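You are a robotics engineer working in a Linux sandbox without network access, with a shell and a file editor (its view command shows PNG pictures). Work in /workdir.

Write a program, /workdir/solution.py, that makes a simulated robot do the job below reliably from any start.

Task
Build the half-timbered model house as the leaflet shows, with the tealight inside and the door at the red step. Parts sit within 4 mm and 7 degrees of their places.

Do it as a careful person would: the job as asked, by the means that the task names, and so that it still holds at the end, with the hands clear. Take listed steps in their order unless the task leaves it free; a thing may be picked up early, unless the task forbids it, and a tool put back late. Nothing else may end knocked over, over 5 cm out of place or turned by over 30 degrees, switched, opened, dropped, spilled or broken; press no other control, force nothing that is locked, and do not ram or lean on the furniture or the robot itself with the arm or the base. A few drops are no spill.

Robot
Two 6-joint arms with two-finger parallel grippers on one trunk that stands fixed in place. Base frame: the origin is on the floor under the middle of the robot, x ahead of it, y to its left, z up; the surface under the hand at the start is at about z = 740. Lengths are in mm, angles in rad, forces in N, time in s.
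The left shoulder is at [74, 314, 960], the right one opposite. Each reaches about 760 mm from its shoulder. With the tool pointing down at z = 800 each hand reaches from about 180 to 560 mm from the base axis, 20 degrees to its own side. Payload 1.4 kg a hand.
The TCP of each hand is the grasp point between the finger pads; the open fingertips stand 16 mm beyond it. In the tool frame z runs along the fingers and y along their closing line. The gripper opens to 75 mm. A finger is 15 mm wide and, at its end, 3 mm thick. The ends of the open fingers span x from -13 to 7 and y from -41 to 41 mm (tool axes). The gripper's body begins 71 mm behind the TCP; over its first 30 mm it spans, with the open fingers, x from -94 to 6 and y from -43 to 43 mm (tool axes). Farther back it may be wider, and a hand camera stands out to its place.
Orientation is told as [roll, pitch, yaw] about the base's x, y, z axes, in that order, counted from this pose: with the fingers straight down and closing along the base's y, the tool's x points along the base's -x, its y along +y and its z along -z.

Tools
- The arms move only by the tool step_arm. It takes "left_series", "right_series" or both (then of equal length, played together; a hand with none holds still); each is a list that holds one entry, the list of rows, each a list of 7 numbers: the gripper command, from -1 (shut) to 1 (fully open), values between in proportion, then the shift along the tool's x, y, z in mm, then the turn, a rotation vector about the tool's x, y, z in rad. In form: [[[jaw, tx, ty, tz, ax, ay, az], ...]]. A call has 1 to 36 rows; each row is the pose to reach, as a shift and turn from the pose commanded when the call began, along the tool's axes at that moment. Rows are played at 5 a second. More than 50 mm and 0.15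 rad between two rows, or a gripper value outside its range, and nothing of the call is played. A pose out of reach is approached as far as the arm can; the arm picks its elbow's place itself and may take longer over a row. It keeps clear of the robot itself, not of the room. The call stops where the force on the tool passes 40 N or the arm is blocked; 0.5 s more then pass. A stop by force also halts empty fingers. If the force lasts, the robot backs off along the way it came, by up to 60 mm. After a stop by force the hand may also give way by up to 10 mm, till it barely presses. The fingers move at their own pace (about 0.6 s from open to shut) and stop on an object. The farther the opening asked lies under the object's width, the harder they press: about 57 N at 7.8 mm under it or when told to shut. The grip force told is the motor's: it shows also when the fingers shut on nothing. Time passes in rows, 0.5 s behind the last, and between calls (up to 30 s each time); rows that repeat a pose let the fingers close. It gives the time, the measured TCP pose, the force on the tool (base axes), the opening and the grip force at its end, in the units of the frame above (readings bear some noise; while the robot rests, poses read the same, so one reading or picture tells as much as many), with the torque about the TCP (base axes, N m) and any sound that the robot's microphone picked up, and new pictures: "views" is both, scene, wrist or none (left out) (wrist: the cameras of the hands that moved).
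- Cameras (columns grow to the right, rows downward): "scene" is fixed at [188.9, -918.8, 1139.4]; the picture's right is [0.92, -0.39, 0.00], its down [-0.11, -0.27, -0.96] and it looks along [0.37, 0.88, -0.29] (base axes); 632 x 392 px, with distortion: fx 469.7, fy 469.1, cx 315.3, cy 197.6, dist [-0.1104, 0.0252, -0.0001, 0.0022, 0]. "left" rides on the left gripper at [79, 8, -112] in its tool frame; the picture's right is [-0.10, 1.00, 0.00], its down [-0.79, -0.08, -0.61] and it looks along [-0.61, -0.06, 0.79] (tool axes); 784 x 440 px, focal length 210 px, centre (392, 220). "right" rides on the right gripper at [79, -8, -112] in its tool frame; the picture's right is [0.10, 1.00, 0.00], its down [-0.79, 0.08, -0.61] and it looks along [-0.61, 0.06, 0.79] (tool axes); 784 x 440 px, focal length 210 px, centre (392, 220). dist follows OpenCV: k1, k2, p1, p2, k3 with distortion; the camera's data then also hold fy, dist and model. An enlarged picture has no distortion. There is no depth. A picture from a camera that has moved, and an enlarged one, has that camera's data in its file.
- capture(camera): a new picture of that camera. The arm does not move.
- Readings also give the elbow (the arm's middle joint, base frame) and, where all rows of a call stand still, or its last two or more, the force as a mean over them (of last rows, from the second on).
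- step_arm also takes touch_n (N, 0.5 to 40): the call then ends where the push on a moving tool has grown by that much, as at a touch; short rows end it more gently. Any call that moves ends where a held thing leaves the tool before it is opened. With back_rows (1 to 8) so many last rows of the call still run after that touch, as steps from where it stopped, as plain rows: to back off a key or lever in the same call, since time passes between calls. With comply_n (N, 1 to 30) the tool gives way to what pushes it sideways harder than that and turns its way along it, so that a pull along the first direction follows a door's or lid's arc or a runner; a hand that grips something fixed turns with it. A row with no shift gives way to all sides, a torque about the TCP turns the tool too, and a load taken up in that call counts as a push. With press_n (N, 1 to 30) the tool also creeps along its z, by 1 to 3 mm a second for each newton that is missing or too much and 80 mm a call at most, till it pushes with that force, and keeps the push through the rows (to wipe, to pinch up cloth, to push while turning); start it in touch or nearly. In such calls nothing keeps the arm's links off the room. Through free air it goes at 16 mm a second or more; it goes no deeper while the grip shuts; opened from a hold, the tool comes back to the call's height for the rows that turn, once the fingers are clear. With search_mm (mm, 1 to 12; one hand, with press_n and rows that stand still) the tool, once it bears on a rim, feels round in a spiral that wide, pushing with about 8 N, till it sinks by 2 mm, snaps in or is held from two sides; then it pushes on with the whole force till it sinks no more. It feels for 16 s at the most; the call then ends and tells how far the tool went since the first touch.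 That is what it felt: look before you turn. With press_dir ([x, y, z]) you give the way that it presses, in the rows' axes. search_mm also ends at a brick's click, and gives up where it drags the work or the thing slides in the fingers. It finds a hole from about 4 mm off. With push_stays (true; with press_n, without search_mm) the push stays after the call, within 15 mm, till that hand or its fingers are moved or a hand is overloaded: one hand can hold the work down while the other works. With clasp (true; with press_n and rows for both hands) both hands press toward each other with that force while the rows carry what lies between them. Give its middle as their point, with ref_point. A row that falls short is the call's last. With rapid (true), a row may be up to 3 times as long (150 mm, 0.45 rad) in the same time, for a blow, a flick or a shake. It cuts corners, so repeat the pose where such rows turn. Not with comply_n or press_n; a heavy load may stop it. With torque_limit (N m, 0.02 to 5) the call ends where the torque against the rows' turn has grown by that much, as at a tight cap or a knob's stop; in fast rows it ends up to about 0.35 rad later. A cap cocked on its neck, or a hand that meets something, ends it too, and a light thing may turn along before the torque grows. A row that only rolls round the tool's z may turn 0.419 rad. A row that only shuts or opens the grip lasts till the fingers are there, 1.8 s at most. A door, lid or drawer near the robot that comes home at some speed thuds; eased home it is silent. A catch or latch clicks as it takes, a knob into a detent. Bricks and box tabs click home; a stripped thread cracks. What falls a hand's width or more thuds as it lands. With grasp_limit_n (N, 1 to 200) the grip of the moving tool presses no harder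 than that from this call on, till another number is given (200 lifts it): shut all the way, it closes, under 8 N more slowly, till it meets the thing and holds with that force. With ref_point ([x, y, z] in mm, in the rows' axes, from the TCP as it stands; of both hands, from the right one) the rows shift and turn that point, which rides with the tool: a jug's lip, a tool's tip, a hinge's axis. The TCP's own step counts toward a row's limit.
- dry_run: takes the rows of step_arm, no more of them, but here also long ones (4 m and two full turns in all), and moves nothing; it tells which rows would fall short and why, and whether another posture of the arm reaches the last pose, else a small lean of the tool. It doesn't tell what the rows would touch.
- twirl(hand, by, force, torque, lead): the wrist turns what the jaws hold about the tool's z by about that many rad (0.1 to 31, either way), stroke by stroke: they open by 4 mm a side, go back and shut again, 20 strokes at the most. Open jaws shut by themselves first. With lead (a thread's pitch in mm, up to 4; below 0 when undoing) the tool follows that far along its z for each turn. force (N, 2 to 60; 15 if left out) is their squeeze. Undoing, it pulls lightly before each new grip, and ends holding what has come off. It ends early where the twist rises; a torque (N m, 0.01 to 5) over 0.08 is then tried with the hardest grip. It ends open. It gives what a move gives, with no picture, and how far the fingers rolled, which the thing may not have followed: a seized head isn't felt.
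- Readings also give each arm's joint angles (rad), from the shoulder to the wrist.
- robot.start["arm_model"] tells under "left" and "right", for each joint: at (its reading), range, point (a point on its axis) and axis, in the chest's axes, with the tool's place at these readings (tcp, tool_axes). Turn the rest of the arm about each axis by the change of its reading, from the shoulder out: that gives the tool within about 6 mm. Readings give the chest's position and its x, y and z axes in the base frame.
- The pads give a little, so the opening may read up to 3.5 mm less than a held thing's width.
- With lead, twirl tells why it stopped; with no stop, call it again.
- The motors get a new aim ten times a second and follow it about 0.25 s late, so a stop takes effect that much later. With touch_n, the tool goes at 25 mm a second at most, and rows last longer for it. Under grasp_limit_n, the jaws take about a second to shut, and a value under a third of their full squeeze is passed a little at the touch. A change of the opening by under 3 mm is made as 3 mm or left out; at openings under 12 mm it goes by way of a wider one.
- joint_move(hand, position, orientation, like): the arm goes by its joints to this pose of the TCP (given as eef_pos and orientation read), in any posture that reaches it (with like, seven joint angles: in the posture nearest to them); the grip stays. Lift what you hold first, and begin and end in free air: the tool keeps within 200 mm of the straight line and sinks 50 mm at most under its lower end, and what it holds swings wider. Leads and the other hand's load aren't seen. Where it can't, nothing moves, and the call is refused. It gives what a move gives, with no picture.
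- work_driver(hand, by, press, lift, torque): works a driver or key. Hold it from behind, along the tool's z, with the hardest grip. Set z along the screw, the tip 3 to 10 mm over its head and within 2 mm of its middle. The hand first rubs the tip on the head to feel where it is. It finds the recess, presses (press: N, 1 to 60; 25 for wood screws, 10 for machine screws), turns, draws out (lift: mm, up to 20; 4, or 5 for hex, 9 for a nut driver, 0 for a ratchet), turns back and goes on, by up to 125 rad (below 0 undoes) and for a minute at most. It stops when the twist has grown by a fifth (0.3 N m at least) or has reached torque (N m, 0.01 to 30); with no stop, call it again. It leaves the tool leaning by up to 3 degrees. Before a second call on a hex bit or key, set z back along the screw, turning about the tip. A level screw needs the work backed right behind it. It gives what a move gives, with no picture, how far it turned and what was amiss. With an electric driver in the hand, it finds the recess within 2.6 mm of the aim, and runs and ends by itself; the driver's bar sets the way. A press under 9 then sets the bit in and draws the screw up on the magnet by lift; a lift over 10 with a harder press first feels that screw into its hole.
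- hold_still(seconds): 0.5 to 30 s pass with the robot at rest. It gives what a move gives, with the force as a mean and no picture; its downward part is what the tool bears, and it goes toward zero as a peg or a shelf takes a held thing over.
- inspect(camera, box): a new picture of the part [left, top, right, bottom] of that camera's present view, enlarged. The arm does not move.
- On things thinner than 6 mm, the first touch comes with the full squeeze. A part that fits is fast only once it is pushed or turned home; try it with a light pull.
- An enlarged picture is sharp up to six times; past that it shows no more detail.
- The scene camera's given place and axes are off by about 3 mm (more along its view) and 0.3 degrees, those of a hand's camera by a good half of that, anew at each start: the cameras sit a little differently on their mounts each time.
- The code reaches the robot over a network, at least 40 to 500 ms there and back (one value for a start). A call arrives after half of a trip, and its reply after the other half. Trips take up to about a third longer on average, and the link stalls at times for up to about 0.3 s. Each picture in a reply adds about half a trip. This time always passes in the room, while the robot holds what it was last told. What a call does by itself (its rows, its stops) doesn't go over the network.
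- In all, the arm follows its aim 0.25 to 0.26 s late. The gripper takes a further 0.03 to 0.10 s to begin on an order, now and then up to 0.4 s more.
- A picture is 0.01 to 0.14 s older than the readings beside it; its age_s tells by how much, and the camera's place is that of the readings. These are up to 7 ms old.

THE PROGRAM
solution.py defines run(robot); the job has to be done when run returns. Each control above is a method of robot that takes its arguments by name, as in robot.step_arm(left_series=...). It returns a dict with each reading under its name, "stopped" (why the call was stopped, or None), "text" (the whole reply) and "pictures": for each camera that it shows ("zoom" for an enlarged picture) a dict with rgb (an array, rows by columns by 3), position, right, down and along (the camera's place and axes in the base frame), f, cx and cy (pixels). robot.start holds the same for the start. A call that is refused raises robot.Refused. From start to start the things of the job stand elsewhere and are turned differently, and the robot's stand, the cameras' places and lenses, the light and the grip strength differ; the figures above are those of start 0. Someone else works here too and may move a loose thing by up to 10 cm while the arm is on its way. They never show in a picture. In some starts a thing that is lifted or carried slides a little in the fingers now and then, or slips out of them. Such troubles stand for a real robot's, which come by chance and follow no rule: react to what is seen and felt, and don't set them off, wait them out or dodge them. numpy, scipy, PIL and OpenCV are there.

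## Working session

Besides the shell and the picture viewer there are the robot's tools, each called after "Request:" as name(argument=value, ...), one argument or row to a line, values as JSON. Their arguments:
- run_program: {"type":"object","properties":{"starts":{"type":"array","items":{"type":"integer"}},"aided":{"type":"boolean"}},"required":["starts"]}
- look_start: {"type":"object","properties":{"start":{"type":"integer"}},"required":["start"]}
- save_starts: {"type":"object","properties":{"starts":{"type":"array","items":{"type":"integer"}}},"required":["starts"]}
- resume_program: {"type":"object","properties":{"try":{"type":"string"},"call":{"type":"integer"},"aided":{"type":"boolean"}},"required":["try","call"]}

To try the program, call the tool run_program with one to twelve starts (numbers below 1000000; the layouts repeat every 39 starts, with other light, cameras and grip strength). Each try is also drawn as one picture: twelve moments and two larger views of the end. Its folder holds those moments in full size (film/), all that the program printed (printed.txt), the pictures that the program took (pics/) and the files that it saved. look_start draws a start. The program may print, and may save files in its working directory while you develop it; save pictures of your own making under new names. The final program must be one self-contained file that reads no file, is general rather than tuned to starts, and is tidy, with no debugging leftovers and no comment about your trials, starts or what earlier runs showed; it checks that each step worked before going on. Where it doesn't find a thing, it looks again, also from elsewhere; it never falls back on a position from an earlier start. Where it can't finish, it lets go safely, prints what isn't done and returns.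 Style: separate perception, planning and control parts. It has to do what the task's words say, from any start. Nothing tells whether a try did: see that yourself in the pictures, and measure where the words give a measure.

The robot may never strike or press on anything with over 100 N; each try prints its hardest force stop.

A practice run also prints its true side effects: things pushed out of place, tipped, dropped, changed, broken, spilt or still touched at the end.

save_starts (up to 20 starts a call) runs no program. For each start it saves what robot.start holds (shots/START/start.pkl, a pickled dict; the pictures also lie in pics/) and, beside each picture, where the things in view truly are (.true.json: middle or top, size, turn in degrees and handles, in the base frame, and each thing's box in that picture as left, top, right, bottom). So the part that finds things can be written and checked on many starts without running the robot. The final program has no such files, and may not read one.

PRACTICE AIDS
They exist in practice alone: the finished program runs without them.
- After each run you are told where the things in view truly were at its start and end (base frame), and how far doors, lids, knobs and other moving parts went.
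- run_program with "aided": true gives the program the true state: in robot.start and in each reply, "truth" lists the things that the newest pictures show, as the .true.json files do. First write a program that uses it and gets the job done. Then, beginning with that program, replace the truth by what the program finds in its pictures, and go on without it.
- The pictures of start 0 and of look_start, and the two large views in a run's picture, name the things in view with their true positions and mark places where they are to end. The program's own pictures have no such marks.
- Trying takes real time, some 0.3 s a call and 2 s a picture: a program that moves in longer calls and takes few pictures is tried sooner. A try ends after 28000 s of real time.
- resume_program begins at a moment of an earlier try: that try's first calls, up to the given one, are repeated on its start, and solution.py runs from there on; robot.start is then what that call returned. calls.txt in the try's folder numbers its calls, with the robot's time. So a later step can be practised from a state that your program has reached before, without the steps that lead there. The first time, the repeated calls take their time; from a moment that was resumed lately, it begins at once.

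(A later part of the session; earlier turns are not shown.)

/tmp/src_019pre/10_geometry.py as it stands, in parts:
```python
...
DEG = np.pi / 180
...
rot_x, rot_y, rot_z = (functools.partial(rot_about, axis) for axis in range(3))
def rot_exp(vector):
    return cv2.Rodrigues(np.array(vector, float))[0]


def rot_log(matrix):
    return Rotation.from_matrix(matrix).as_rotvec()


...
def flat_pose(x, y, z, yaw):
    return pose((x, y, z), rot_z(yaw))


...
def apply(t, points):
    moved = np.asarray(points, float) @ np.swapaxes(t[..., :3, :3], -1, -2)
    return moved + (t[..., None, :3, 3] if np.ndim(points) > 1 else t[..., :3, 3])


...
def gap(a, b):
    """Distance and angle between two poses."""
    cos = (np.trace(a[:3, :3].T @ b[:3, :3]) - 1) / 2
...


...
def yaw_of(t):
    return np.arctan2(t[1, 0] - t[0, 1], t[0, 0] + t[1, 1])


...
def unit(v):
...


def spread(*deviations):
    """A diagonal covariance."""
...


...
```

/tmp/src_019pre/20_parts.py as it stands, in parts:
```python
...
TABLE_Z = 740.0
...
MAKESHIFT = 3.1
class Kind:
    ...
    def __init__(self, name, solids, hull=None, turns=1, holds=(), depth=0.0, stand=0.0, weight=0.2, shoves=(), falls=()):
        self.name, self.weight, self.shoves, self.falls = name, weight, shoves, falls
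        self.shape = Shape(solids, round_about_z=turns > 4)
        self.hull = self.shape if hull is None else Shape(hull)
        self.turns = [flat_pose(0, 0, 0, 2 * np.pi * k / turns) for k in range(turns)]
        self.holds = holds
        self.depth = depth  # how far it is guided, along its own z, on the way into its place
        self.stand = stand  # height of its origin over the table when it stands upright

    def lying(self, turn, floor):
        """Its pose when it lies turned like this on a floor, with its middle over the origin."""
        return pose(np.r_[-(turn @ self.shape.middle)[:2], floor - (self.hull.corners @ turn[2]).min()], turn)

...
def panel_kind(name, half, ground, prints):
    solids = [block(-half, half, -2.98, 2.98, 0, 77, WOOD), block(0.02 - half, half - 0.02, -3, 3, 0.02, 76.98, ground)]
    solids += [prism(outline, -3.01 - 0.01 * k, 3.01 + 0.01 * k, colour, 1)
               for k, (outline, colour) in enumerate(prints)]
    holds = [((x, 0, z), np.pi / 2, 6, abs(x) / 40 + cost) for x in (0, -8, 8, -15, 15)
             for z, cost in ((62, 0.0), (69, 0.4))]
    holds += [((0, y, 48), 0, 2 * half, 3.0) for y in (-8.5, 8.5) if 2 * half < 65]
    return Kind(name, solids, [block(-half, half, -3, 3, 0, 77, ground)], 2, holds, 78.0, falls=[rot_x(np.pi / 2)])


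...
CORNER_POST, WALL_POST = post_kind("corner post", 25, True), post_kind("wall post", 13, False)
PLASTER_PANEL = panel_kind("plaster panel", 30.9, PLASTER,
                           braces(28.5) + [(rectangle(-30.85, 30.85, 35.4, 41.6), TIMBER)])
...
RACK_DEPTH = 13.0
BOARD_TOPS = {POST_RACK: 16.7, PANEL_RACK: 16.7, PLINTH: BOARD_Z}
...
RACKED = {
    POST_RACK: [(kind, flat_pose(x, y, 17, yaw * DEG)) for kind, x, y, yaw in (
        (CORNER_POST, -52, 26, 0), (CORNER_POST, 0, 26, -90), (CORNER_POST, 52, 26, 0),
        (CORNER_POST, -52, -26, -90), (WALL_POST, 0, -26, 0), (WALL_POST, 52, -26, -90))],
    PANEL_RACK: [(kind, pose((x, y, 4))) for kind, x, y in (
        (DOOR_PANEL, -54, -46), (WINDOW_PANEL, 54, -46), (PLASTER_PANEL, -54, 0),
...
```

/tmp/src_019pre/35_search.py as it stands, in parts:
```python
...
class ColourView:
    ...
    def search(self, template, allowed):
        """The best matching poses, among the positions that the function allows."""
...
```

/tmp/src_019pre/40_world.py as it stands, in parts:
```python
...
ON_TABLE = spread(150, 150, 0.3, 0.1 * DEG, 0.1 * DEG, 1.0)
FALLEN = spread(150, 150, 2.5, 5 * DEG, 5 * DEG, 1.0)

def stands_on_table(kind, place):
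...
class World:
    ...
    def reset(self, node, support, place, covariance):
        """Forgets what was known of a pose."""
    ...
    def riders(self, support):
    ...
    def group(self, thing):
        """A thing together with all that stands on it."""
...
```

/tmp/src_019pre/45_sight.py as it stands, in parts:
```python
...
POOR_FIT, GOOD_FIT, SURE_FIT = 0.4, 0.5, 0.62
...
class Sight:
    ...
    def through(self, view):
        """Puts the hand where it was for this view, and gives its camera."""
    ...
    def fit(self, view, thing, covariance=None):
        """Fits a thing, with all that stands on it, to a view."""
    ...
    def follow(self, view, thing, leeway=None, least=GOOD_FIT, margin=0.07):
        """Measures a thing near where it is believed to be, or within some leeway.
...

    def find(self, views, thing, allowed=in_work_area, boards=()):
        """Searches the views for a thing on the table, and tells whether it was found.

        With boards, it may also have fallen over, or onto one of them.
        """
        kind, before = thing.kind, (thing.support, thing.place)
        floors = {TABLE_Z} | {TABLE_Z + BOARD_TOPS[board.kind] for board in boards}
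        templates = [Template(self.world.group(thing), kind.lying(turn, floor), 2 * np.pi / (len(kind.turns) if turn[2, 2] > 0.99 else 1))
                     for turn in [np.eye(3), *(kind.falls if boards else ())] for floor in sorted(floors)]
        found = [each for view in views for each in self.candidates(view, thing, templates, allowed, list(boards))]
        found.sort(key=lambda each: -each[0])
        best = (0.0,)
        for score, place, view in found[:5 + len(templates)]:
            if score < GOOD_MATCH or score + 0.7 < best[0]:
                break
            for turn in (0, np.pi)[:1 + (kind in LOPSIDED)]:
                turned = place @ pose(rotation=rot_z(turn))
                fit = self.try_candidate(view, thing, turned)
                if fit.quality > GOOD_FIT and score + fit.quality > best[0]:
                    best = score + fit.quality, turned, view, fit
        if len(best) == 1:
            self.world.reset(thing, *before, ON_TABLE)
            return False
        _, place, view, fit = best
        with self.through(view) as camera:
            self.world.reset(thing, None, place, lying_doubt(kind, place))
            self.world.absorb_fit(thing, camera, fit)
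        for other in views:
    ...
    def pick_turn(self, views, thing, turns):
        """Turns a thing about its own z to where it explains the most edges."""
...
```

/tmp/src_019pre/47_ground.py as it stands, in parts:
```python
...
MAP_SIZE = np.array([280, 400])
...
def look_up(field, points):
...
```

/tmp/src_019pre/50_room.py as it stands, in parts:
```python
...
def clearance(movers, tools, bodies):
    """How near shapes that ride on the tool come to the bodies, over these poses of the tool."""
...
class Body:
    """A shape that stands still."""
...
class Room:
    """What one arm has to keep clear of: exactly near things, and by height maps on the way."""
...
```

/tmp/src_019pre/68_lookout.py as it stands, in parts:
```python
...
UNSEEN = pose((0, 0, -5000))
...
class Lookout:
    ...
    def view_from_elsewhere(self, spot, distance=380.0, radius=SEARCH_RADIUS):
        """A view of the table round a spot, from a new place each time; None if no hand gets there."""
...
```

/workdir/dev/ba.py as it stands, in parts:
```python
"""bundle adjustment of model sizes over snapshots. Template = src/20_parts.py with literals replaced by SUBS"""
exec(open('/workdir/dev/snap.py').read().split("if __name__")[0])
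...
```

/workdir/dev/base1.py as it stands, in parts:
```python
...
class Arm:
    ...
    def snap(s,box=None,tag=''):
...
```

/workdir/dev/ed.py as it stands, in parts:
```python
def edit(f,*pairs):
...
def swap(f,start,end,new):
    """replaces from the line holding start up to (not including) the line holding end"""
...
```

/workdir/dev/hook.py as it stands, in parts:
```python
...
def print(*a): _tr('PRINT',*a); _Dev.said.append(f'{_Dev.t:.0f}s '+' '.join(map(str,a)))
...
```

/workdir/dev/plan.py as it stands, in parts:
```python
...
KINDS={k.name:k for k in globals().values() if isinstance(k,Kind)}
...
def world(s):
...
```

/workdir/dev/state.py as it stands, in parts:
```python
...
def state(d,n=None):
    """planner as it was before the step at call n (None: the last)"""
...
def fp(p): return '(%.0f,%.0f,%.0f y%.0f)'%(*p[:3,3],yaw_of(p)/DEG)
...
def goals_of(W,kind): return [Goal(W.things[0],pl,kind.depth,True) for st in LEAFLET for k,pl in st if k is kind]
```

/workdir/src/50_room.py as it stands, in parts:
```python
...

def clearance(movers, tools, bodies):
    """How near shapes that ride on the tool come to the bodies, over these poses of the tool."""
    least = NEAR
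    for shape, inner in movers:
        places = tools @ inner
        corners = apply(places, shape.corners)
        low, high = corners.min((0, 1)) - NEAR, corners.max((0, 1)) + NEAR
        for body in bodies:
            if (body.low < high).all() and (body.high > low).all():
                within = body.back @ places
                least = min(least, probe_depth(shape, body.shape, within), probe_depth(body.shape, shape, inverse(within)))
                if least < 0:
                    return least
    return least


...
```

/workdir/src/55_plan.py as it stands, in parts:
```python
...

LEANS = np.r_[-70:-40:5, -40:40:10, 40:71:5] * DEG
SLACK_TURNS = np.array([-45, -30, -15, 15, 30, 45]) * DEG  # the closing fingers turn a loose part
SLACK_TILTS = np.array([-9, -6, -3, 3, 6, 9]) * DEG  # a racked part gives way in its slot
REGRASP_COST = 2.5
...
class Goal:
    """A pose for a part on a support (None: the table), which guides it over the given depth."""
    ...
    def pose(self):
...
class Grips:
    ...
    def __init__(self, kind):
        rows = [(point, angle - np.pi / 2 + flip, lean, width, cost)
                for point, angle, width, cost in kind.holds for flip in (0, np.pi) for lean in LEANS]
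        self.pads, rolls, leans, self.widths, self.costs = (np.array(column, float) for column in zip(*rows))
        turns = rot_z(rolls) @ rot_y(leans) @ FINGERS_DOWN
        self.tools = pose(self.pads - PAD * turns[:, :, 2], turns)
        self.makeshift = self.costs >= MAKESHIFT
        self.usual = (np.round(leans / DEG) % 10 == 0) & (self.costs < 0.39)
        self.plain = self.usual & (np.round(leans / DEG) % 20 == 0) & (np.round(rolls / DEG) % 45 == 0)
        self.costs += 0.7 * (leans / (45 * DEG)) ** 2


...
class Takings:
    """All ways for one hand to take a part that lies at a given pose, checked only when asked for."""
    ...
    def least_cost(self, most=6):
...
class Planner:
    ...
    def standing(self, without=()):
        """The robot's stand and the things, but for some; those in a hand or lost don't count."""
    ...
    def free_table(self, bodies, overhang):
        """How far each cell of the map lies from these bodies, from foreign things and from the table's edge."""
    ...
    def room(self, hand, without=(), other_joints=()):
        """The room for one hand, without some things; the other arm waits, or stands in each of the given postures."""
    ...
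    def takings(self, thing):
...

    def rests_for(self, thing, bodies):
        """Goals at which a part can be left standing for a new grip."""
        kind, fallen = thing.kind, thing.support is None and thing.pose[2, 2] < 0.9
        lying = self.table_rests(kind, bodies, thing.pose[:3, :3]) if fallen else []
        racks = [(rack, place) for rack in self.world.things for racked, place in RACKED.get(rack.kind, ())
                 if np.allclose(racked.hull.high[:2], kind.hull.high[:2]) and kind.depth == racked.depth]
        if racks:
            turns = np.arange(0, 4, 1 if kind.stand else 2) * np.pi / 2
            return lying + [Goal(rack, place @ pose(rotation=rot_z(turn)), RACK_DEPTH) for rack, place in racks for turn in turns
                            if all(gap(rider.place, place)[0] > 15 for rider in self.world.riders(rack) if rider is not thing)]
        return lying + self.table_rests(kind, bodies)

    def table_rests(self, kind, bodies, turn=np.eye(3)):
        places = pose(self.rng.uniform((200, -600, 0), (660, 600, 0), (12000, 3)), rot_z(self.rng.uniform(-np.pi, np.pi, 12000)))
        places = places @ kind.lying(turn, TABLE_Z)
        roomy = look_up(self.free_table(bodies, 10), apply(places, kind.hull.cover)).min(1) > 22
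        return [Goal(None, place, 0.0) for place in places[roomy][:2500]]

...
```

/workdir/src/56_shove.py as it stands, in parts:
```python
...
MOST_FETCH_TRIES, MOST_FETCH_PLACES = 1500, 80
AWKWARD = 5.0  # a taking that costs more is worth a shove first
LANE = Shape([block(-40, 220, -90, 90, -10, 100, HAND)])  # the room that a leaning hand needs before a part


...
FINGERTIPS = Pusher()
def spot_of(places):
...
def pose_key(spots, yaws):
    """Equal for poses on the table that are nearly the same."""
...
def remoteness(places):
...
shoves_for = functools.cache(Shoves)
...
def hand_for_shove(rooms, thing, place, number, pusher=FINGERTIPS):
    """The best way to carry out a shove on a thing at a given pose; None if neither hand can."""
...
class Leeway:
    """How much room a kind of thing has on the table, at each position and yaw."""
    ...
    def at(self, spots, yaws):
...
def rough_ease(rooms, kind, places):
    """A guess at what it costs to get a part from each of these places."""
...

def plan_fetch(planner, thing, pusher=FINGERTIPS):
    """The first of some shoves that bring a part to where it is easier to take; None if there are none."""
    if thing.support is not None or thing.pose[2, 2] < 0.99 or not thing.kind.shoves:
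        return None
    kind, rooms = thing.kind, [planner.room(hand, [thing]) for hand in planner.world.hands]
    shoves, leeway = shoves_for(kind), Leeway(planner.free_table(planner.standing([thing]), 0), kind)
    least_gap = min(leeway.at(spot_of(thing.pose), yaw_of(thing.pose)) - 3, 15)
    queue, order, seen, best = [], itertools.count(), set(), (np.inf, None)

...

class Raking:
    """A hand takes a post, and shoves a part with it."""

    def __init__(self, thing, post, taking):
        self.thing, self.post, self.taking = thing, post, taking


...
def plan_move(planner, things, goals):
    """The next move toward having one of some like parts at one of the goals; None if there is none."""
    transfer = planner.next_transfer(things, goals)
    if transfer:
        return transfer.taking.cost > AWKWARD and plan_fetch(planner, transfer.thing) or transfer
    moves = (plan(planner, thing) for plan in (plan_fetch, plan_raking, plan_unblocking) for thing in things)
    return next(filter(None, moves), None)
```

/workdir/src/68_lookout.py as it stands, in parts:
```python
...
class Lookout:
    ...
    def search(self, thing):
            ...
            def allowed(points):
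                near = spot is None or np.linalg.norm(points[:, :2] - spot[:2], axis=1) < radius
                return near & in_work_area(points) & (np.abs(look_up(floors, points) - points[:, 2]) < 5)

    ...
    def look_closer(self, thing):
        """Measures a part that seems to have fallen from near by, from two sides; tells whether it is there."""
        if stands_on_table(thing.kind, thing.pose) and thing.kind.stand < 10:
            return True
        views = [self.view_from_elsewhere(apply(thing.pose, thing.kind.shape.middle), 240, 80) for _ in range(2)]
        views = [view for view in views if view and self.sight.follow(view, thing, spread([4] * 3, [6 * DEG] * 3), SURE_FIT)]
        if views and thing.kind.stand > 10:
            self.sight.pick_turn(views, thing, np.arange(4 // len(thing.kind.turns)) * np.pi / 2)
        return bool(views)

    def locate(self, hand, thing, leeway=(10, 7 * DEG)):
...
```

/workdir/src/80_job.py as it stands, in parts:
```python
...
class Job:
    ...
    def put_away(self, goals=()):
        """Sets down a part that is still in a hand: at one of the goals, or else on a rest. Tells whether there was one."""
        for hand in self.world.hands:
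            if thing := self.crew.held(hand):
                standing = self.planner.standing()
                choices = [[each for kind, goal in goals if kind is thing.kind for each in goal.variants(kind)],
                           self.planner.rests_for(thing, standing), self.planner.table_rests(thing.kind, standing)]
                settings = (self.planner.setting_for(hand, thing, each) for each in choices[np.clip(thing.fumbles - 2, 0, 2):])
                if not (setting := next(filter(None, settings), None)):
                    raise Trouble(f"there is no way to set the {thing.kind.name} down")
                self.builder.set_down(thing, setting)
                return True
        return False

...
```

```bash
cd /workdir; python3 - <<'E'
exec(open('dev/ed.py').read())
swap('src/56_shove.py','def plan_fetch(','class Raking:','''def plan_fetch(planner, thing, pusher=FINGERTIPS, stuck=False):
    """The first of some shoves that bring a part to where it is easier to take; None if there are none.

    Stuck, the part can't be moved on from where it is, even if it can be taken there.
    """
    if thing.support is not None or thing.pose[2, 2] < 0.99 or not thing.kind.shoves:
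        return None
    kind, rooms = thing.kind, [planner.room(hand, [thing]) for hand in planner.world.hands]
    shoves, leeway = shoves_for(kind), Leeway(planner.free_table(planner.standing([thing]), 0), kind)
    least_gap = min(leeway.at(spot_of(thing.pose), yaw_of(thing.pose)) - 3, 15)
    queue, order, seen = [], itertools.count(), set()

    def taking_cost(place):
        return min(Takings(room, kind, place, 0.0).least_cost() for room in rooms)

    def go_on_from(place, effort, first):
        spots, yaws = spot_of(place) + np.exp(1j * yaw_of(place)) * shoves.spots[:, 2::2], yaw_of(place) + shoves.yaws[:, 2::2]
        gaps = leeway.at(spots, yaws).min(1)
        numbers = np.flatnonzero(gaps >= least_gap)
        efforts = effort + shoves.efforts(numbers, gaps[numbers])
        for number, after, ease in zip(numbers, efforts, rough_ease(rooms, kind, place @ shoves.paths[numbers, -1])):
            heapq.heappush(queue, (after + ease, next(order), after, place, number, first))

    present, best = taking_cost(thing.pose), None
    least = min(np.inf if stuck else present, OUT_OF_REACH + remoteness(thing.pose))
    go_on_from(thing.pose, 0.7, None)
    for _ in range(MOST_FETCH_TRIES):
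        if not queue or queue[0][0] > least or len(seen) > MOST_FETCH_PLACES:
            break
        _, _, effort, before, number, first = heapq.heappop(queue)
        place = before @ shoves.paths[number, -1]
        key = pose_key(spot_of(place), yaw_of(place) * (not kind.shape.round_about_z))
        if key not in seen and (shove := hand_for_shove(rooms, thing, before, number, pusher)):
            seen.add(key)
            go_on_from(place, effort, first or shove)
            taking = taking_cost(place)
            cost = effort + min(taking if taking < present - 1 else np.inf, OUT_OF_REACH + remoteness(place))
            if cost < least:
                best = first or shove
                least = best.cost = cost
    return best


''')
edit('src/56_shove.py',("AWKWARD = 5.0  # a taking that costs more is worth a shove first\n","AWKWARD = 5.0  # a taking that costs more is worth a shove first\nOUT_OF_REACH = 12.0  # what a place costs at which a part can't be taken\n"),
("for plan in (plan_fetch, plan_raking, plan_unblocking) for thing in things)","for plan in (functools.partial(plan_fetch, stuck=True), plan_raking, plan_unblocking)\n             for thing in things)"))
edit('src/55_plan.py',("self.rng.uniform((200, -600, 0), (660, 600, 0), (12000, 3))","self.rng.uniform((200, -620, 0), (700, 620, 0), (12000, 3))"))
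E
sed -n '/^def plan_move/,$p' src/56_shove.py; ./build.sh dev/hook.py; dev/all.sh 35 10 18 27 31 33; cat dev/mock.py | head -120
```

```text
def plan_move(planner, things, goals):
    """The next move toward having one of some like parts at one of the goals; None if there is none."""
    transfer = planner.next_transfer(things, goals)
    if transfer:
        return transfer.taking.cost > AWKWARD and plan_fetch(planner, transfer.thing) or transfer
    moves = (plan(planner, thing) for plan in (functools.partial(plan_fetch, stuck=True), plan_raking, plan_unblocking)
             for thing in things)
    return next(filter(None, moves), None)
10: (463,-90,-94)->(341,-80,-24) rrlrr | plL1 gaR1 ro-s ro>L9~45 53s
18: (471,110,-89)->(354,150,-39) [ri]lll | plL1 gaR1 ro-s ro-s ro-s ro-s ro-s ro-s ro>L10~45 ro>R0 44s
27: (376,51,158)->(312,79,179) l | plL1 ga-s gaR4~15 ro-s ro>L2 24s
31: (461,-16,0)->(388,-39,10) l | rake(0,9s)rr plL1 gaR1 riR5~30 ro>R1 28s
33: (493,11,-96)->(337,-15,-18) [ga][ri]llrl | plL1 gaR0 roL10~45 40s
35: (431,27,-17)->(359,25,-6) l | plL1 gaR4~15 ro>L11~45 ch-s 22s
"""kinematic stand-in for the robot: python3 dev/mock.py LAYOUT [event=callno ...]"""
import os; os.environ['OPENBLAS_NUM_THREADS']='1'
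exec(open('/workdir/dev/plan.py').read().split("def lean")[0])
class Mock:
    class Refused(Exception): pass
    def __init__(s,n,events={}):
        W,G=world(n); s.rng=np.random.default_rng(n); s.t=0; s.events=events; s.grabs=0
        s.things=W.things; s.plinth=W.things[0]
        for t in s.things:
            if t.support is None: t.place=flat_pose(*t.pose[:2,3],TABLE_Z+t.kind.stand,yaw_of(t.pose))
        s.h={h.name:h for h in W.hands}; s.mount={}; s.cmd={}; s.held={}
        for h in W.hands:
            h.errors[-6:]=0; s.mount[h.name]=h.camera.place@twist_pose(s.rng.normal(size=6)*[1,1,1,.002,.002,.002]); h.read_joints=np.array([-.5,.1,1.6,1.4,1.57,-.5]); h.update(); s.cmd[h.name]=forward(h.read_joints,h.side); h.opening=75.
        s.start=s.reply(); s.start['pictures']={n:s.render(n,[0,0,784,440]) for n in s.h}
    def reply(s,stopped=None):
        r=dict(stopped=stopped,text='',time_s=s.t)
        for n,h in s.h.items():
            T=forward(h.read_joints,h.side); r[n+'_eef_pos']=T[:3,3].tolist(); r[n+'_orientation']=Rotation.from_matrix(T[:3,:3]@FINGERS_DOWN).as_euler('xyz').tolist(); r[n+'_width']=round(h.opening,1); r[n+'_force']=[0,0,0]; r[n+'_joint angles']=[0]*7
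        return r
    def render(s,n,box):
        h=s.h[n]; z=784/(box[2]-box[0]); f=210*z; c=(np.array([392,220])-box[:2])*z; cam=h.camera.pose; back=inverse(cam); K=2
        im=np.full((440*K,784*K,3),140,np.uint8); D=np.zeros((440*K,784*K),np.float32)
        bodies=[(t.kind.shape,t.pose) for t in s.things]+[(sh,o.pose@p) for o in s.h.values() for sh,p in hand_bodies(o.opening) if sh is not CAMERA_MOUNT or o is not h]+[(TOP,np.eye(4))]
        for sh,p in bodies:
            T=back@p
            for so in sh.solids:
                P=apply(T,so.corners)
                for face,pl in zip(so.faces,so.planes):
                    nrm=T[:3,:3]@pl[:3]; d=nrm@P[face[0]]
                    if d>=0: continue
                    Q=P[face]
                    if Q[:,2].max()<5: continue
                    if Q[:,2].min()<5:
                        R=[]
                        for a,b in zip(Q,np.roll(Q,-1,0)):
                            if a[2]>=5: R.append(a)
                            if (a[2]>=5)!=(b[2]>=5): R.append(a+(b-a)*(5-a[2])/(b[2]-a[2]))
                        Q=np.array(R)
                    u=(f*Q[:,:2]/Q[:,2:]+c)*K-.5; lo=np.maximum(np.floor(u.min(0)),0).astype(int); hi=np.minimum(np.ceil(u.max(0))+1,(784*K,440*K)).astype(int)
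                    if (hi<=lo).any(): continue
                    X=np.arange(lo[0],hi[0],dtype=np.float32)[None]; Y=np.arange(lo[1],hi[1],dtype=np.float32)[:,None]
                    e=np.roll(u,-1,0)-u; sg=np.sign((u[:,0]*e[:,1]-u[:,1]*e[:,0]).sum()); m=True
                    for a,b in zip(u.astype(np.float32),(e*sg).astype(np.float32)): m=m&(b[0]*(Y-a[1])>=b[1]*(X-a[0]))
                    w=np.float32(nrm/d); inv=(w[0]*((X+.5)/K-np.float32(c[0]))/f+w[2])+w[1]*((Y+.5)/K-np.float32(c[1]))/f
                    Dv=D[lo[1]:hi[1],lo[0]:hi[0]]; m&=inv>Dv; Dv[m]=inv[m]
                    im[lo[1]:hi[1],lo[0]:hi[0]][m]=np.array(list(COLOURS.values())[so.colour])*(.78+.25*(p[:3,:3]@pl[:3])@[.4,.25,.88])
        told=forward(h.read_joints,h.side)@s.mount[n]
        return dict(rgb=cv2.resize(im,(784,440),interpolation=cv2.INTER_AREA),f=f,cx=c[0],cy=c[1],position=told[:3,3],right=told[:3,0],down=told[:3,1],along=told[:3,2])
    def inspect(s,camera,box): s.t+=.4; return dict(pictures=dict(zoom=s.render(camera,np.array(box,float))),text='',stopped=None)
    def joint_move(s,hand,position,orientation,like=None):
        s.cmd[hand]=pose(position,Rotation.from_euler('xyz',orientation).as_matrix()@FINGERS_DOWN); s.t+=1; return s.reply()
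    def seats(s,t):
        out=[(s.plinth,pl@tu) for st in LEAFLET for k,pl in st if k is t.kind for tu in k.turns]
        return out+[(r,pl@pose(rotation=rot_z(a*np.pi/2))) for r in s.things for k,pl in RACKED.get(r.kind,()) if k.depth==t.kind.depth for a in range(4)]
    def let_go(s,n,rest=None):
        t=s.held.pop(n); T=t.pose
        for sup,pl in s.seats(t) if rest is None else ():
            d,a=gap(T,sup.pose@pl)
            if d<9 and a<20*DEG: t.support,t.place=sup,pl; return
        t.support,t.place=None,T if rest is None and T[2,2]<.9 else flat_pose(*T[:2,3],0,yaw_of(T))@(pose((0,0,TABLE_Z+t.kind.stand)) if rest is None else rest)
    def step_arm(s,**k):
        n='left' if 'left_series' in k else 'right'; h=s.h[n]; rows=np.array(k[n+'_series'][0]); assert len(rows)<=36; last=c0=s.cmd[n]
        for r in rows:
            T=c0@twist_pose(r[1:]); d,a=gap(last,T); assert d<=50 and a<=.15 and abs(r[0])<=1,(d,a,r); last=T
        s.cmd[n]=T; h.read_joints=joints_for(T,h.side)+s.rng.normal(size=6)*.0007; h.read_joints-=push_lead(h.read_joints,h.side,UP*(.3+(s.held[n].kind.weight if n in s.held else 0))); h.update(); s.t+=.8+.2*len(rows); want=(rows[-1,0]+1)*37.5
        if n in s.held:
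            t=s.held[n]; s.moves+=1
            if want>h.opening: s.let_go(n); h.opening=want
            else:
                ev=s.events.get(f'g{s.grabs}m{s.moves}')
                if ev=='slide': t.place=pose((0,0,PAD))@twist_pose(np.array([2,0,3,0,.12,0]))@pose((0,0,-PAD))@t.place
                if ev=='drop':
                    R=[t.kind.lying(r,TABLE_Z) for r in t.kind.falls] or [None]
                    s.let_go(n,R[s.rng.integers(len(R))]); t.place=next(p for k in range(999) if clearance([(t.kind.hull,np.eye(4))],(p:=shifted(t.place,np.r_[s.rng.normal(size=2)*k*2,0]))[None],[Body(o.kind.hull,o.pose) for o in s.things if o is not t])>8 and 230<p[0,3]<650); h.opening=0; return s.reply('the held thing left the tool')
                low=max([-(inverse(sup.pose@pl)@t.pose)[2,3] for sup,pl in s.seats(t) if gap(t.pose,sup.pose@pl)[0]<40 and gap(t.pose,sup.pose@pl)[1]<.4]+[TABLE_Z-corners_of(t)[:,2].min()])
                if low>0:
                    nr=t.pose[:3,2] if t.pose[2,2]>.5 else UP; Jn=tool_jacobian(h.joints,h.side).T@np.r_[nr,np.cross(t.pose[:3,3]-h.pose[:3,3],nr)]; h.read_joints=h.read_joints+Jn/STIFFNESS*low/(Jn@(Jn/STIFFNESS)); h.update()
        elif want<1 and h.opening>1:
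            h.opening=0; best=None
            for t in s.things:
                T=inverse(h.pose)@t.pose
                if np.linalg.norm(T[:3,3])>130: continue
                for pt,ang,w,_ in t.kind.holds:
                    d=apply(T,pt)-(0,0,PAD); ax=np.array([0,1.,0]) if ang is None else T[:3,:3]@(ang if np.ndim(ang) else [np.cos(ang),np.sin(ang),0])
                    c=np.linalg.norm(d)+8*(1-abs(ax[1]))
                    if c<12 and (best is None or c<best[0]): best=c,t,T,d,ax*np.sign(ax[1]),w
            if best:
                c,t,T,d,ax,w=best; cr=np.cross(ax,[0,1,0]); t.support=h; t.place=shifted(turned_about(T,d+(0,0,PAD),rot_exp(unit(cr)*np.arcsin(np.linalg.norm(cr)))),(0,-d[1],0)); s.held[n]=t; h.opening=w-1.5; s.grabs+=1; s.moves=0
                ev=s.events.get(f'g{s.grabs}')
                if ev: o=s.things[int(ev)]; o.place=shifted(turned_about(o.place,o.place[:3,3],rot_z(.3)),(-30,45,0))
        else: h.opening=want
        return s.reply()
TOP=Shape([block(150,990,-620,730,700,740,TABLE)])
if __name__=='__main__':
    exec(open('/workdir/dev/hook.py').read()); _Dev.snap='snap' in sys.argv
    n=int(sys.argv[1]); os.makedirs(f'/workdir/mock/{n}',exist_ok=True); os.chdir(f'/workdir/mock/{n}')
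    m=Mock(n,dict(a.split('=') for a in sys.argv[2:] if '=' in a))
    _wrap(Builder,'shove',before=lambda b,s:setattr(m,'shoving',s))
    def _pushed(*a):
        t=min((t for t in m.things if t.kind is m.shoving.thing.kind),key=lambda t:gap(t.pose,m.shoving.thing.pose)[0]); t.place=t.place@twist_pose(pose_twist(m.shoving.path[-1])*(1+.1*m.rng.normal(size=6)))
    _wrap(Arm,'push',after=_pushed)
    run(m)
    _bi.print('truly on plinth:',sum(t.support is m.plinth for t in m.things))
```

```bash
cd /workdir; cat > dev/fall.py <<'E'
"""dev/fall.py kindprefix starts...: can the planner build in a fallen part?"""
import os; os.environ['OPENBLAS_NUM_THREADS']='1'
exec(open('/workdir/dev/state.py').read())
import re
def trial(d,kind,seed,nth=0):
    ns=[int(re.search(r' c(\d+)',l).group(1)) for l in open(d+'/trace.txt') if 'TAKE '+kind.name in l]
    n=max(int(f[-8:-4]) for f in glob.glob(d+'/state/*.pkl') if int(f[-8:-4])<=ns[min(nth,len(ns)-1)])
    W,PL=state(d,n); rng=np.random.default_rng(seed); t=[t for t in W.things if t.kind is kind and not t.built][0]
    goals=[g for g in goals_of(W,kind) if not any(o.built and o.kind is kind and gap(o.seat.place,g.place)[0]<1 for o in W.things)]
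    a,b=t.pose[:3,3],W.things[0].pose[:3,3]; others=PL.standing([t])
    for k in range(999):
        p=flat_pose(*(a+(b-a)*rng.uniform(0,.7)+rng.normal(size=3)*(25+k/3))[:2],0,rng.uniform(-3.14,3.14))@kind.lying(kind.falls[rng.integers(len(kind.falls))],TABLE_Z)
        if clearance([(kind.hull,np.eye(4))],p[None],others)>1 and p[0,3]>200: break
    t.support,t.place=None,p; txt=f'{d[-2:]} {kind.name[:6]} {fp(pose(apply(p,kind.shape.middle),p[:3,:3]))} gap {clearance([(kind.hull,np.eye(4))],p[None],others):.0f}:'; t0=time.time()
    for k in range(6):
        tr=plan_move(PL,[t],goals)
        if tr is None: txt+=' NONE(take %.1f)'%min(e.least_cost(20) for e in PL.takings(t)); break
        if not isinstance(tr,Transfer): txt+=' '+type(tr).__name__; break
        g=tr.setting.goal; txt+=f" {tr.thing.kind.name[:2]}{tr.taking.hand.name[0]}{tr.cost:.0f}>"+('FINAL' if g.final else 'rack' if g.support else 'up' if g.pose[2,2]>.9 else 'lie')
        tr.thing.support,tr.thing.place=g.support,g.place
        if g.final: break
    print(txt,f'{time.time()-t0:.0f}s',flush=True)
kind=[k for k in KINDS.values() if k.name.startswith(sys.argv[1])][0]
for s in sys.argv[2:]:
    for nth in (0,1): trial(f'runs/018_start{s}',kind,int(s)+nth*100,nth)
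E
grep -n KINDS dev/snap.py | head -2; (python3 dev/fall.py "corner post" 40 41 42 44 45 46 47 48 > /tmp/f1.txt 2>&1 & python3 dev/fall.py "plaster" 40 41 42 44 45 46 47 48 > /tmp/f2.txt 2>&1; wait); cat /tmp/f1.txt /tmp/f2.txt
```

```text
40 corner (287,415,750 y105) gap 10: col8>FINAL 2s
40 corner (310,227,750 y-152) gap 10: col6>rack col0>FINAL 2s
41 corner (399,232,750 y126) gap 9: col3>FINAL 0s
41 corner (362,449,750 y-63) gap 10: col3>FINAL 1s
42 corner (278,228,750 y34) gap 10: col9>FINAL 1s
42 corner (284,211,750 y116) gap 10: col8>lie col3>rack col0>FINAL 3s
44 corner (270,334,750 y7) gap 10: NONE(take inf) 2s
44 corner (287,205,750 y-74) gap 10: col3>lie col4>rack col0>FINAL 3s
45 corner (311,316,750 y94) gap 10: NONE(take inf) 2s
45 corner (331,253,750 y47) gap 10: col5>rack col0>FINAL 1s
46 corner (371,76,750 y66) gap 6: cor3>FINAL 0s
46 corner (359,109,750 y-124) gap 10: cor4>FINAL 0s
47 corner (319,113,750 y163) gap 10: col7>FINAL 2s
47 corner (379,107,750 y9) gap 10: col6>FINAL 1s
48 corner (358,401,750 y-58) gap 10: col9>FINAL 2s
48 corner (340,276,750 y-50) gap 10: col10>rack col0>FINAL 1s
40 plaste (246,337,743 y-124) gap 10: NONE(take inf) 1s
40 plaste (276,336,743 y179) gap 10: NONE(take 4.6) 2s
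41 plaste (361,253,743 y-101) gap 10: NONE(take 4.9) 2s
41 plaste (379,233,743 y117) gap 8: NONE(take inf) 1s
42 plaste (381,215,743 y165) gap 10: NONE(take inf) 2s
42 plaste (451,84,743 y-96) gap 7: NONE(take inf) 2s
44 plaste (364,161,743 y-137) gap 9: NONE(take 4.5) 2s
44 plaste (352,160,743 y126) gap 10: NONE(take inf) 2s
45 plaste (367,247,743 y-14) gap 9: NONE(take inf) 1s
45 plaste (369,265,743 y-110) gap 3: NONE(take 4.8) 2s
46 plaste (372,80,743 y43) gap 8: NONE(take 9.0) 2s
46 plaste (372,59,743 y120) gap 8: NONE(take 8.0) 2s
47 plaste (365,116,743 y131) gap 3: NONE(take 6.6) 2s
47 plaste (329,157,743 y151) gap 10: NONE(take 6.6) 2s
48 plaste (373,263,743 y169) gap 6: NONE(take inf) 2s
48 plaste (581,303,743 y12) gap 4: NONE(take inf) 1s
```

```bash
cd /workdir; cat dev/snap.py | head -30; sed -n '/^def fit_edges/,$p' src/30_vision.py; sed -n '/    def reset/,/^    def [a-z]*(/p;/    def absorb_fit/,/^    def [a-z]*(/p' src/40_world.py
```

```text
exec(open('/workdir/dev/plan.py').read().split("def lean")[0])
def snap(run,n):
    n=min((int(f[-8:-4]) for f in glob.glob(f'/workdir/runs/{run}/snap/*.pkl')),key=lambda k:abs(k-n-.1))
    W,name,d,truth=U(open(f'/workdir/runs/{run}/snap/{n:04d}.pkl','rb')).load()
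    d['rgb']=cv2.imdecode(d['rgb'],1); h=[h for h in W.hands if h.name==name][0]
    return W,h,View(Picture(d),h),truth
def wire(im,v,W,things=None,col=(0,255,255),sc=1):
    S=Sight(W); cam=v.hand.camera
    for t in things or W.things:
        e=Edges(v.picture,Group([(t.kind.shape,np.eye(4))]),inverse(cam.pose)@t.pose,S.bodies(cam,[t])+[(TABLE_TOP,inverse(cam.pose))],900)
        for p in e.pixels: cv2.circle(im,tuple(int(a) for a in np.rint(((p+.5)*sc-.5)*8)),4,col,-1,cv2.LINE_AA,3)
    return im
if __name__=='__main__':
    ims=[]; run=sys.argv[1]
    for a in sys.argv[2:]:
        raw=a.endswith('r'); n=int(a.rstrip('r')); W,h,v,tr=snap(run,n); im=show(v.picture)
        if not raw: wire(im,v,W)
        cv2.putText(im,f'{n}',(5,20),0,.7,(255,255,255),2); ims.append(im)
    tile(ims,2)
def fit_edges(picture, group, guess, covariance, others, start=None):
    """Refines a guessed pose in the camera's frame, where the others may hide parts of the group."""
    rng = np.random.default_rng(0)
    prior = np.linalg.inv(covariance + np.diag([1e-6] * 3 + [1e-10] * 3))
    place = guess if start is None else start

    for stage in range(2 if start is None else 0):
        edges = Edges(picture, group, place, others)
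        if len(edges.pixels) < 12:
            return Fit(guess)
        room = covariance
        if stage:
            room = np.linalg.inv(prior + edges.jacobian.T @ edges.jacobian / len(edges.pixels) / 12)
        place = place @ twist_pose(search_twist(edges, room, np.zeros(6), rng))

    for widths in ((2.5, 1.8, 1.3), (1.3, 1.0, 0.8), (0.8, 0.8, 0.8)):
        edges = Edges(picture, group, place, others)
        if len(edges.pixels) < 12:
            return Fit(guess)
        offsets, merits = find_peaks(edges.evidence(7, True))
        drift = pose_twist(inverse(guess) @ place)
        twist = np.zeros(6)
        for width in widths:
            miss = offsets - (edges.jacobian @ twist)[:, None]
            odds = merits * np.exp(-0.5 * (miss / width) ** 2)
            share = odds / (odds.sum(1, keepdims=True) + 0.12)
            weight = edges.trust * min(1.0, edges.pitch / 12) / max(0.5, width * 0.6) ** 2
            information = edges.jacobian.T @ (edges.jacobian * (weight * share.sum(1))[:, None])
            pull = edges.jacobian.T @ (weight * (share * offsets).sum(1))
            twist = np.linalg.solve(information + prior, pull - prior @ drift)
        place = place @ twist_pose(twist)
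    edges.miss, edges.match = (share * miss).sum(1) / (share.sum(1) + 1e-9), share.sum(1)
    edges.found = (merits * np.exp(-0.5 * (miss / 1.2) ** 2)).max(1)
    quality = float(edges.found @ edges.trust / edges.trust.sum())
    return Fit(place, edges, information, pull - information @ twist, quality)
    def reset(self, node, support, place, covariance):
        """Forgets what was known of a pose."""
        node.support, node.place = support, place
        self.covariance[node.slot] = self.covariance[:, node.slot] = 0
        self.loosen(node, covariance)

    def hand_over(self, node, support):
        """Lets a thing ride on another support from now on, where it is."""
        change = np.eye(len(self.covariance))
        change[node.slot] = self.relative_jacobian(node, support)
        node.place = node.pose if support is None else inverse(support.pose) @ node.pose
        node.support = support
        self.covariance = change @ self.covariance @ change.T

    def absorb(self, node, other, place, information, pull=None):
    def absorb_fit(self, thing, camera, fit):
        """Takes in a fit, no surer than the floor allows about the middle of what was seen."""
        middle = fit.edges.rows[:, :3].mean(0)
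        lever, ray = adjoint(pose(middle)), np.r_[RANGE_FLOOR * (middle - inverse(fit.place)[:3, 3]), 0, 0, 0]
        soften = np.linalg.inv(np.eye(6) + fit.information @ lever @ (FIT_FLOOR + np.outer(ray, ray)) @ lever.T)
        self.absorb(thing, camera, fit.place, soften @ fit.information, soften @ fit.pull)

    def riders(self, support):
```

```bash
cd /workdir; python3 - <<'E'
exec(open('dev/ed.py').read())
edit('src/20_parts.py',
("""        self.stand = stand  # height of its origin over the table when it stands upright
""","""        self.stand = stand  # height of its origin over the table when it stands upright
        self.slender = bool(falls) and self.hull.high[2] > 60
        self.leanings = [rot_exp(rot_log(falls[0]) * share) for share in (0.28, 0.5, 0.84) if self.slender]
"""),
("""    holds += [((0, y, 48), 0, 2 * half, 3.0) for y in (-8.5, 8.5) if 2 * half < 65]
""","""    holds += [((0, y, z), 0, 2 * half, MAKESHIFT) for y in (-8.5, 8.5) for z in (44, 64) if 2 * half < 65]
"""))
edit('src/55_plan.py',
("LEANS = np.r_[-70:-40:5, -40:40:10, 40:71:5] * DEG\n","LEANS = np.r_[-70:-40:5, -40:40:10, 40:71:5] * DEG\nSIDE_LEANS = np.r_[-90, -80, 80, 90] * DEG  # for parts that can come to lie on a side\n"),
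("""for point, angle, width, cost in kind.holds for flip in (0, np.pi) for lean in LEANS]""","""for point, angle, width, cost in kind.holds for flip in (0, np.pi)
                for lean in np.r_[LEANS, SIDE_LEANS if kind.falls and width > 10 else []]]"""),
("        self.costs += 0.7 * (leans / (45 * DEG)) ** 2\n","        self.costs += 0.7 * np.minimum(np.abs(leans) / (45 * DEG), 1.6) ** 2\n"))
swap('src/55_plan.py','    def rests_for(','    def table_rests(','''    def rests_for(self, thing, bodies):
        """Goals at which a part can be left for a new grip: in a rack, upright on the table, or lying as it has fallen."""
        kind, loose = thing.kind, thing.support is None
        racks = [(rack, place) for rack in self.world.things for racked, place in RACKED.get(rack.kind, ())
                 if np.allclose(racked.hull.high[:2], kind.hull.high[:2]) and kind.depth == racked.depth]
        turns = np.arange(0, 4, 1 if kind.stand else 2) * np.pi / 2
        rests = [Goal(rack, place @ pose(rotation=rot_z(turn)), RACK_DEPTH) for rack, place in racks for turn in turns
                 if all(gap(rider.place, place)[0] > 15 for rider in self.world.riders(rack) if rider is not thing)]
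        if not racks or loose and not kind.stand:
            rests += self.table_rests(kind, bodies)
        if loose and thing.pose[2, 2] < 0.9 and kind.falls:
            sides = [fall @ turn[:3, :3] for fall in kind.falls for turn in kind.turns]
            rests += self.table_rests(kind, bodies, max(sides, key=lambda side: side[2] @ thing.pose[2, :3]))
        return rests

''')
edit('src/80_job.py',("""                           self.planner.rests_for(thing, standing), self.planner.table_rests(thing.kind, standing)]
""","""                           self.planner.rests_for(thing, standing),
                           *(self.planner.table_rests(thing.kind, standing, turn) for turn in (*thing.kind.falls, np.eye(3)))]
"""))
edit('src/40_world.py',("FALLEN = spread(150, 150, 2.5, 5 * DEG, 5 * DEG, 1.0)","FALLEN = spread(150, 150, 3.0, 6 * DEG, 6 * DEG, 1.0)"))
edit('src/45_sight.py',("""        With boards, it may also have fallen over, or onto one of them.
""","""        With boards, it may also have fallen over, against something or onto one of them.
"""),
("""for turn in [np.eye(3), *(kind.falls if boards else ())] for floor in sorted(floors)]""","""for turn in [np.eye(3), *([*kind.falls, *kind.leanings] if boards else ())] for floor in sorted(floors)]"""),
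("""                if fit.quality > GOOD_FIT and score + fit.quality > best[0]:
""","""                if fit.quality > GOOD_FIT and score + fit.quality > best[0] and self.has_room(view, thing, fit):
"""),
('''    def find(self, views''','''    def has_room(self, view, thing, fit):
        """Whether a thing can be where a fit puts it, without reaching into others."""
        with self.through(view) as camera:
            others = [Body(each.kind.hull, each.pose) for each in self.world.things
                      if each.known and thing not in (each, each.support) and each.support not in self.world.hands]
            return clearance([(thing.kind.hull, np.eye(4))], (camera.pose @ fit.place)[None], others, -5) >= -5

    def find(self, views'''))
edit('src/50_room.py',('''def clearance(movers, tools, bodies):
    """How near shapes that ride on the tool come to the bodies, over these poses of the tool."""''','''def clearance(movers, tools, bodies, enough=0.0):
    """How near shapes that ride on the tool come to the bodies, over these poses of the tool; exact down to enough."""'''),
("                if least < 0:\n","                if least < enough:\n"))
edit('src/68_lookout.py',("(np.abs(look_up(floors, points) - points[:, 2]) < 5)","(look_up(floors, points) > points[:, 2] - 5)"),
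("""        if stands_on_table(thing.kind, thing.pose) and thing.kind.stand < 10:
            return True
        views = [self.view_from_elsewhere(apply(thing.pose, thing.kind.shape.middle), 240, 80) for _ in range(2)]
        views = [view for view in views if view and self.sight.follow(view, thing, spread([4] * 3, [6 * DEG] * 3), SURE_FIT)]
        if views and thing.kind.stand > 10:
            self.sight.pick_turn(views, thing, np.arange(4 // len(thing.kind.turns)) * np.pi / 2)
        return bool(views)
""","""        if stands_on_table(thing.kind, thing.pose) and not thing.kind.slender:
            return True
        views = []
        for _ in range(2):
            view = self.view_from_elsewhere(apply(thing.pose, thing.kind.shape.middle), 240, 80)
            there = view and self.sight.follow(view, thing, spread([4] * 3, [6 * DEG] * 3))
            if there is False:
                return False
            views += [view] * bool(there)
        if views and thing.kind in (CORNER_POST, WALL_POST):
            self.sight.pick_turn(views, thing, np.arange(4 // len(thing.kind.turns)) * np.pi / 2)
        return bool(views)
"""))
E
./build.sh dev/hook.py; cat > /tmp/t.py <<'E'
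import os; os.environ['OPENBLAS_NUM_THREADS']='1'
exec(open('/workdir/dev/state.py').read())
for f in sorted(glob.glob('runs/018_start52/snap/*.pkl')):
    n=int(f[-8:-4])
    if not 218<n<262: continue
    W,h,v,tr=snap('018_start52',n); S=Sight(W); t=[t for t in W.things if t.kind is PLASTER_PANEL][0]; PL=Planner(W)
    W.reset(t,None,UNSEEN,ON_TABLE); boards=[e for e in W.things if e.kind in BOARD_TOPS]; floors=Room(None,np.full(MAP_SIZE,TABLE_Z),PL.standing([t])).heights
    def allowed(p): return (np.linalg.norm(p[:,:2]-(459,206),axis=1)<160)&(look_up(floors,p)>p[:,2]-5)
    t0=time.time(); log=[]; o=S.try_candidate
    def tc(v,t,p): f=o(v,t,p); log.append((round(f.quality,2),f.count)); return f
    S.try_candidate=tc; ok=S.find([v],t,allowed,boards)
    print(n,h.name,ok,(apply(t.pose,t.kind.shape.middle).round(),round(np.arccos(t.pose[2,2])/DEG),round(yaw_of(t.pose)/DEG)) if ok else '',len(log),sorted(log)[-3:],'elev %.0f'%(np.arcsin(unit(h.camera.pose[:3,3]-(446,269,790))[2])/DEG),'%.1fs'%(time.time()-t0))
E
python3 dev/fall.py "plaster" 40 41 42 44 45 46 47 48 > /tmp/f2.txt 2>&1 & python3 /tmp/t.py; wait; cat /tmp/f2.txt
```

```text
219 left True (array([411., 220., 794.]), 2, -92) 16 [(0.53, 481), (0.54, 320), (0.55, 166)] elev 57 3.0s
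220 right True (array([447., 113., 769.]), 59, -2) 13 [(0.43, 251), (0.47, 240), (0.79, 121)] elev 22 2.5s
223 left True (array([398., 285., 772.]), 25, -91) 2 [(0.66, 162), (0.76, 263)] elev 52 1.1s
225 left False  20 [(0.29, 240), (0.37, 232), (0.85, 115)] elev 62 4.8s
227 left True (array([393., 261., 777.]), 26, -92) 1 [(0.8, 378)] elev 51 1.0s
229 left True (array([445., 273., 783.]), 38, -98) 20 [(0.57, 245), (0.62, 218), (0.87, 310)] elev 59 2.8s
231 left True (array([388., 258., 780.]), 29, -93) 1 [(0.89, 334)] elev 49 0.7s
234 right False  0 [] elev 31 0.2s
236 right False  1 [(0.1, 42)] elev 46 0.4s
239 right True (array([498., 117., 770.]), 46, 1) 1 [(0.77, 116)] elev 25 0.6s
242 left True (array([472., 339., 793.]), 5, 89) 20 [(0.42, 110), (0.52, 194), (0.53, 104)] elev 39 2.0s
245 left True (array([444., 275., 790.]), 38, -98) 17 [(0.39, 151), (0.57, 299), (0.85, 605)] elev 63 2.5s
247 left True (array([465., 219., 794.]), 4, 86) 20 [(0.53, 122), (0.54, 97), (0.74, 66)] elev 56 2.2s
253 left True (array([444., 276., 790.]), 38, -98) 18 [(0.44, 57), (0.48, 133), (0.85, 555)] elev 63 2.1s
254 right True (array([407., 370., 783.]), 68, 2) 5 [(0.2, 448), (0.54, 74), (0.68, 174)] elev 22 1.3s
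256 left True (array([448., 290., 792.]), 30, -89) 13 [(0.52, 469), (0.59, 376), (0.61, 387)] elev 57 3.3s
258 left False  20 [(0.36, 316), (0.37, 589), (0.43, 349)] elev 62 2.9s
260 left True (array([430., 279., 799.]), 26, -97) 20 [(0.58, 127), (0.58, 312), (0.6, 105)] elev 59 1.9s
40 plaste (246,337,743 y-124) gap 10: NONE(take 5.7) 3s
40 plaste (276,336,743 y179) gap 10: pll5>up pll1>FINAL 2s
41 plaste (361,253,743 y-101) gap 10: pll6>up pll0>FINAL 2s
41 plaste (379,233,743 y117) gap 8: NONE(take inf) 2s
42 plaste (381,215,743 y165) gap 10: NONE(take inf) 3s
42 plaste (451,84,743 y-96) gap 7: NONE(take 6.4) 4s
44 plaste (364,161,743 y-137) gap 9: pll5>up pll0>FINAL 2s
44 plaste (352,160,743 y126) gap 10: NONE(take 8.2) 4s
45 plaste (367,247,743 y-14) gap 9: NONE(take 8.8) 4s
45 plaste (369,265,743 y-110) gap 3: pll6>up pll0>FINAL 2s
46 plaste (372,80,743 y43) gap 8: NONE(take 5.0) 5s
46 plaste (372,59,743 y120) gap 8: NONE(take 7.5) 4s
47 plaste (365,116,743 y131) gap 3: NONE(take 5.6) 3s
47 plaste (329,157,743 y151) gap 10: pll7>up pll1>FINAL 2s
48 plaste (373,263,743 y169) gap 6: NONE(take inf) 2s
48 plaste (581,303,743 y12) gap 4: NONE(take inf) 2s
```

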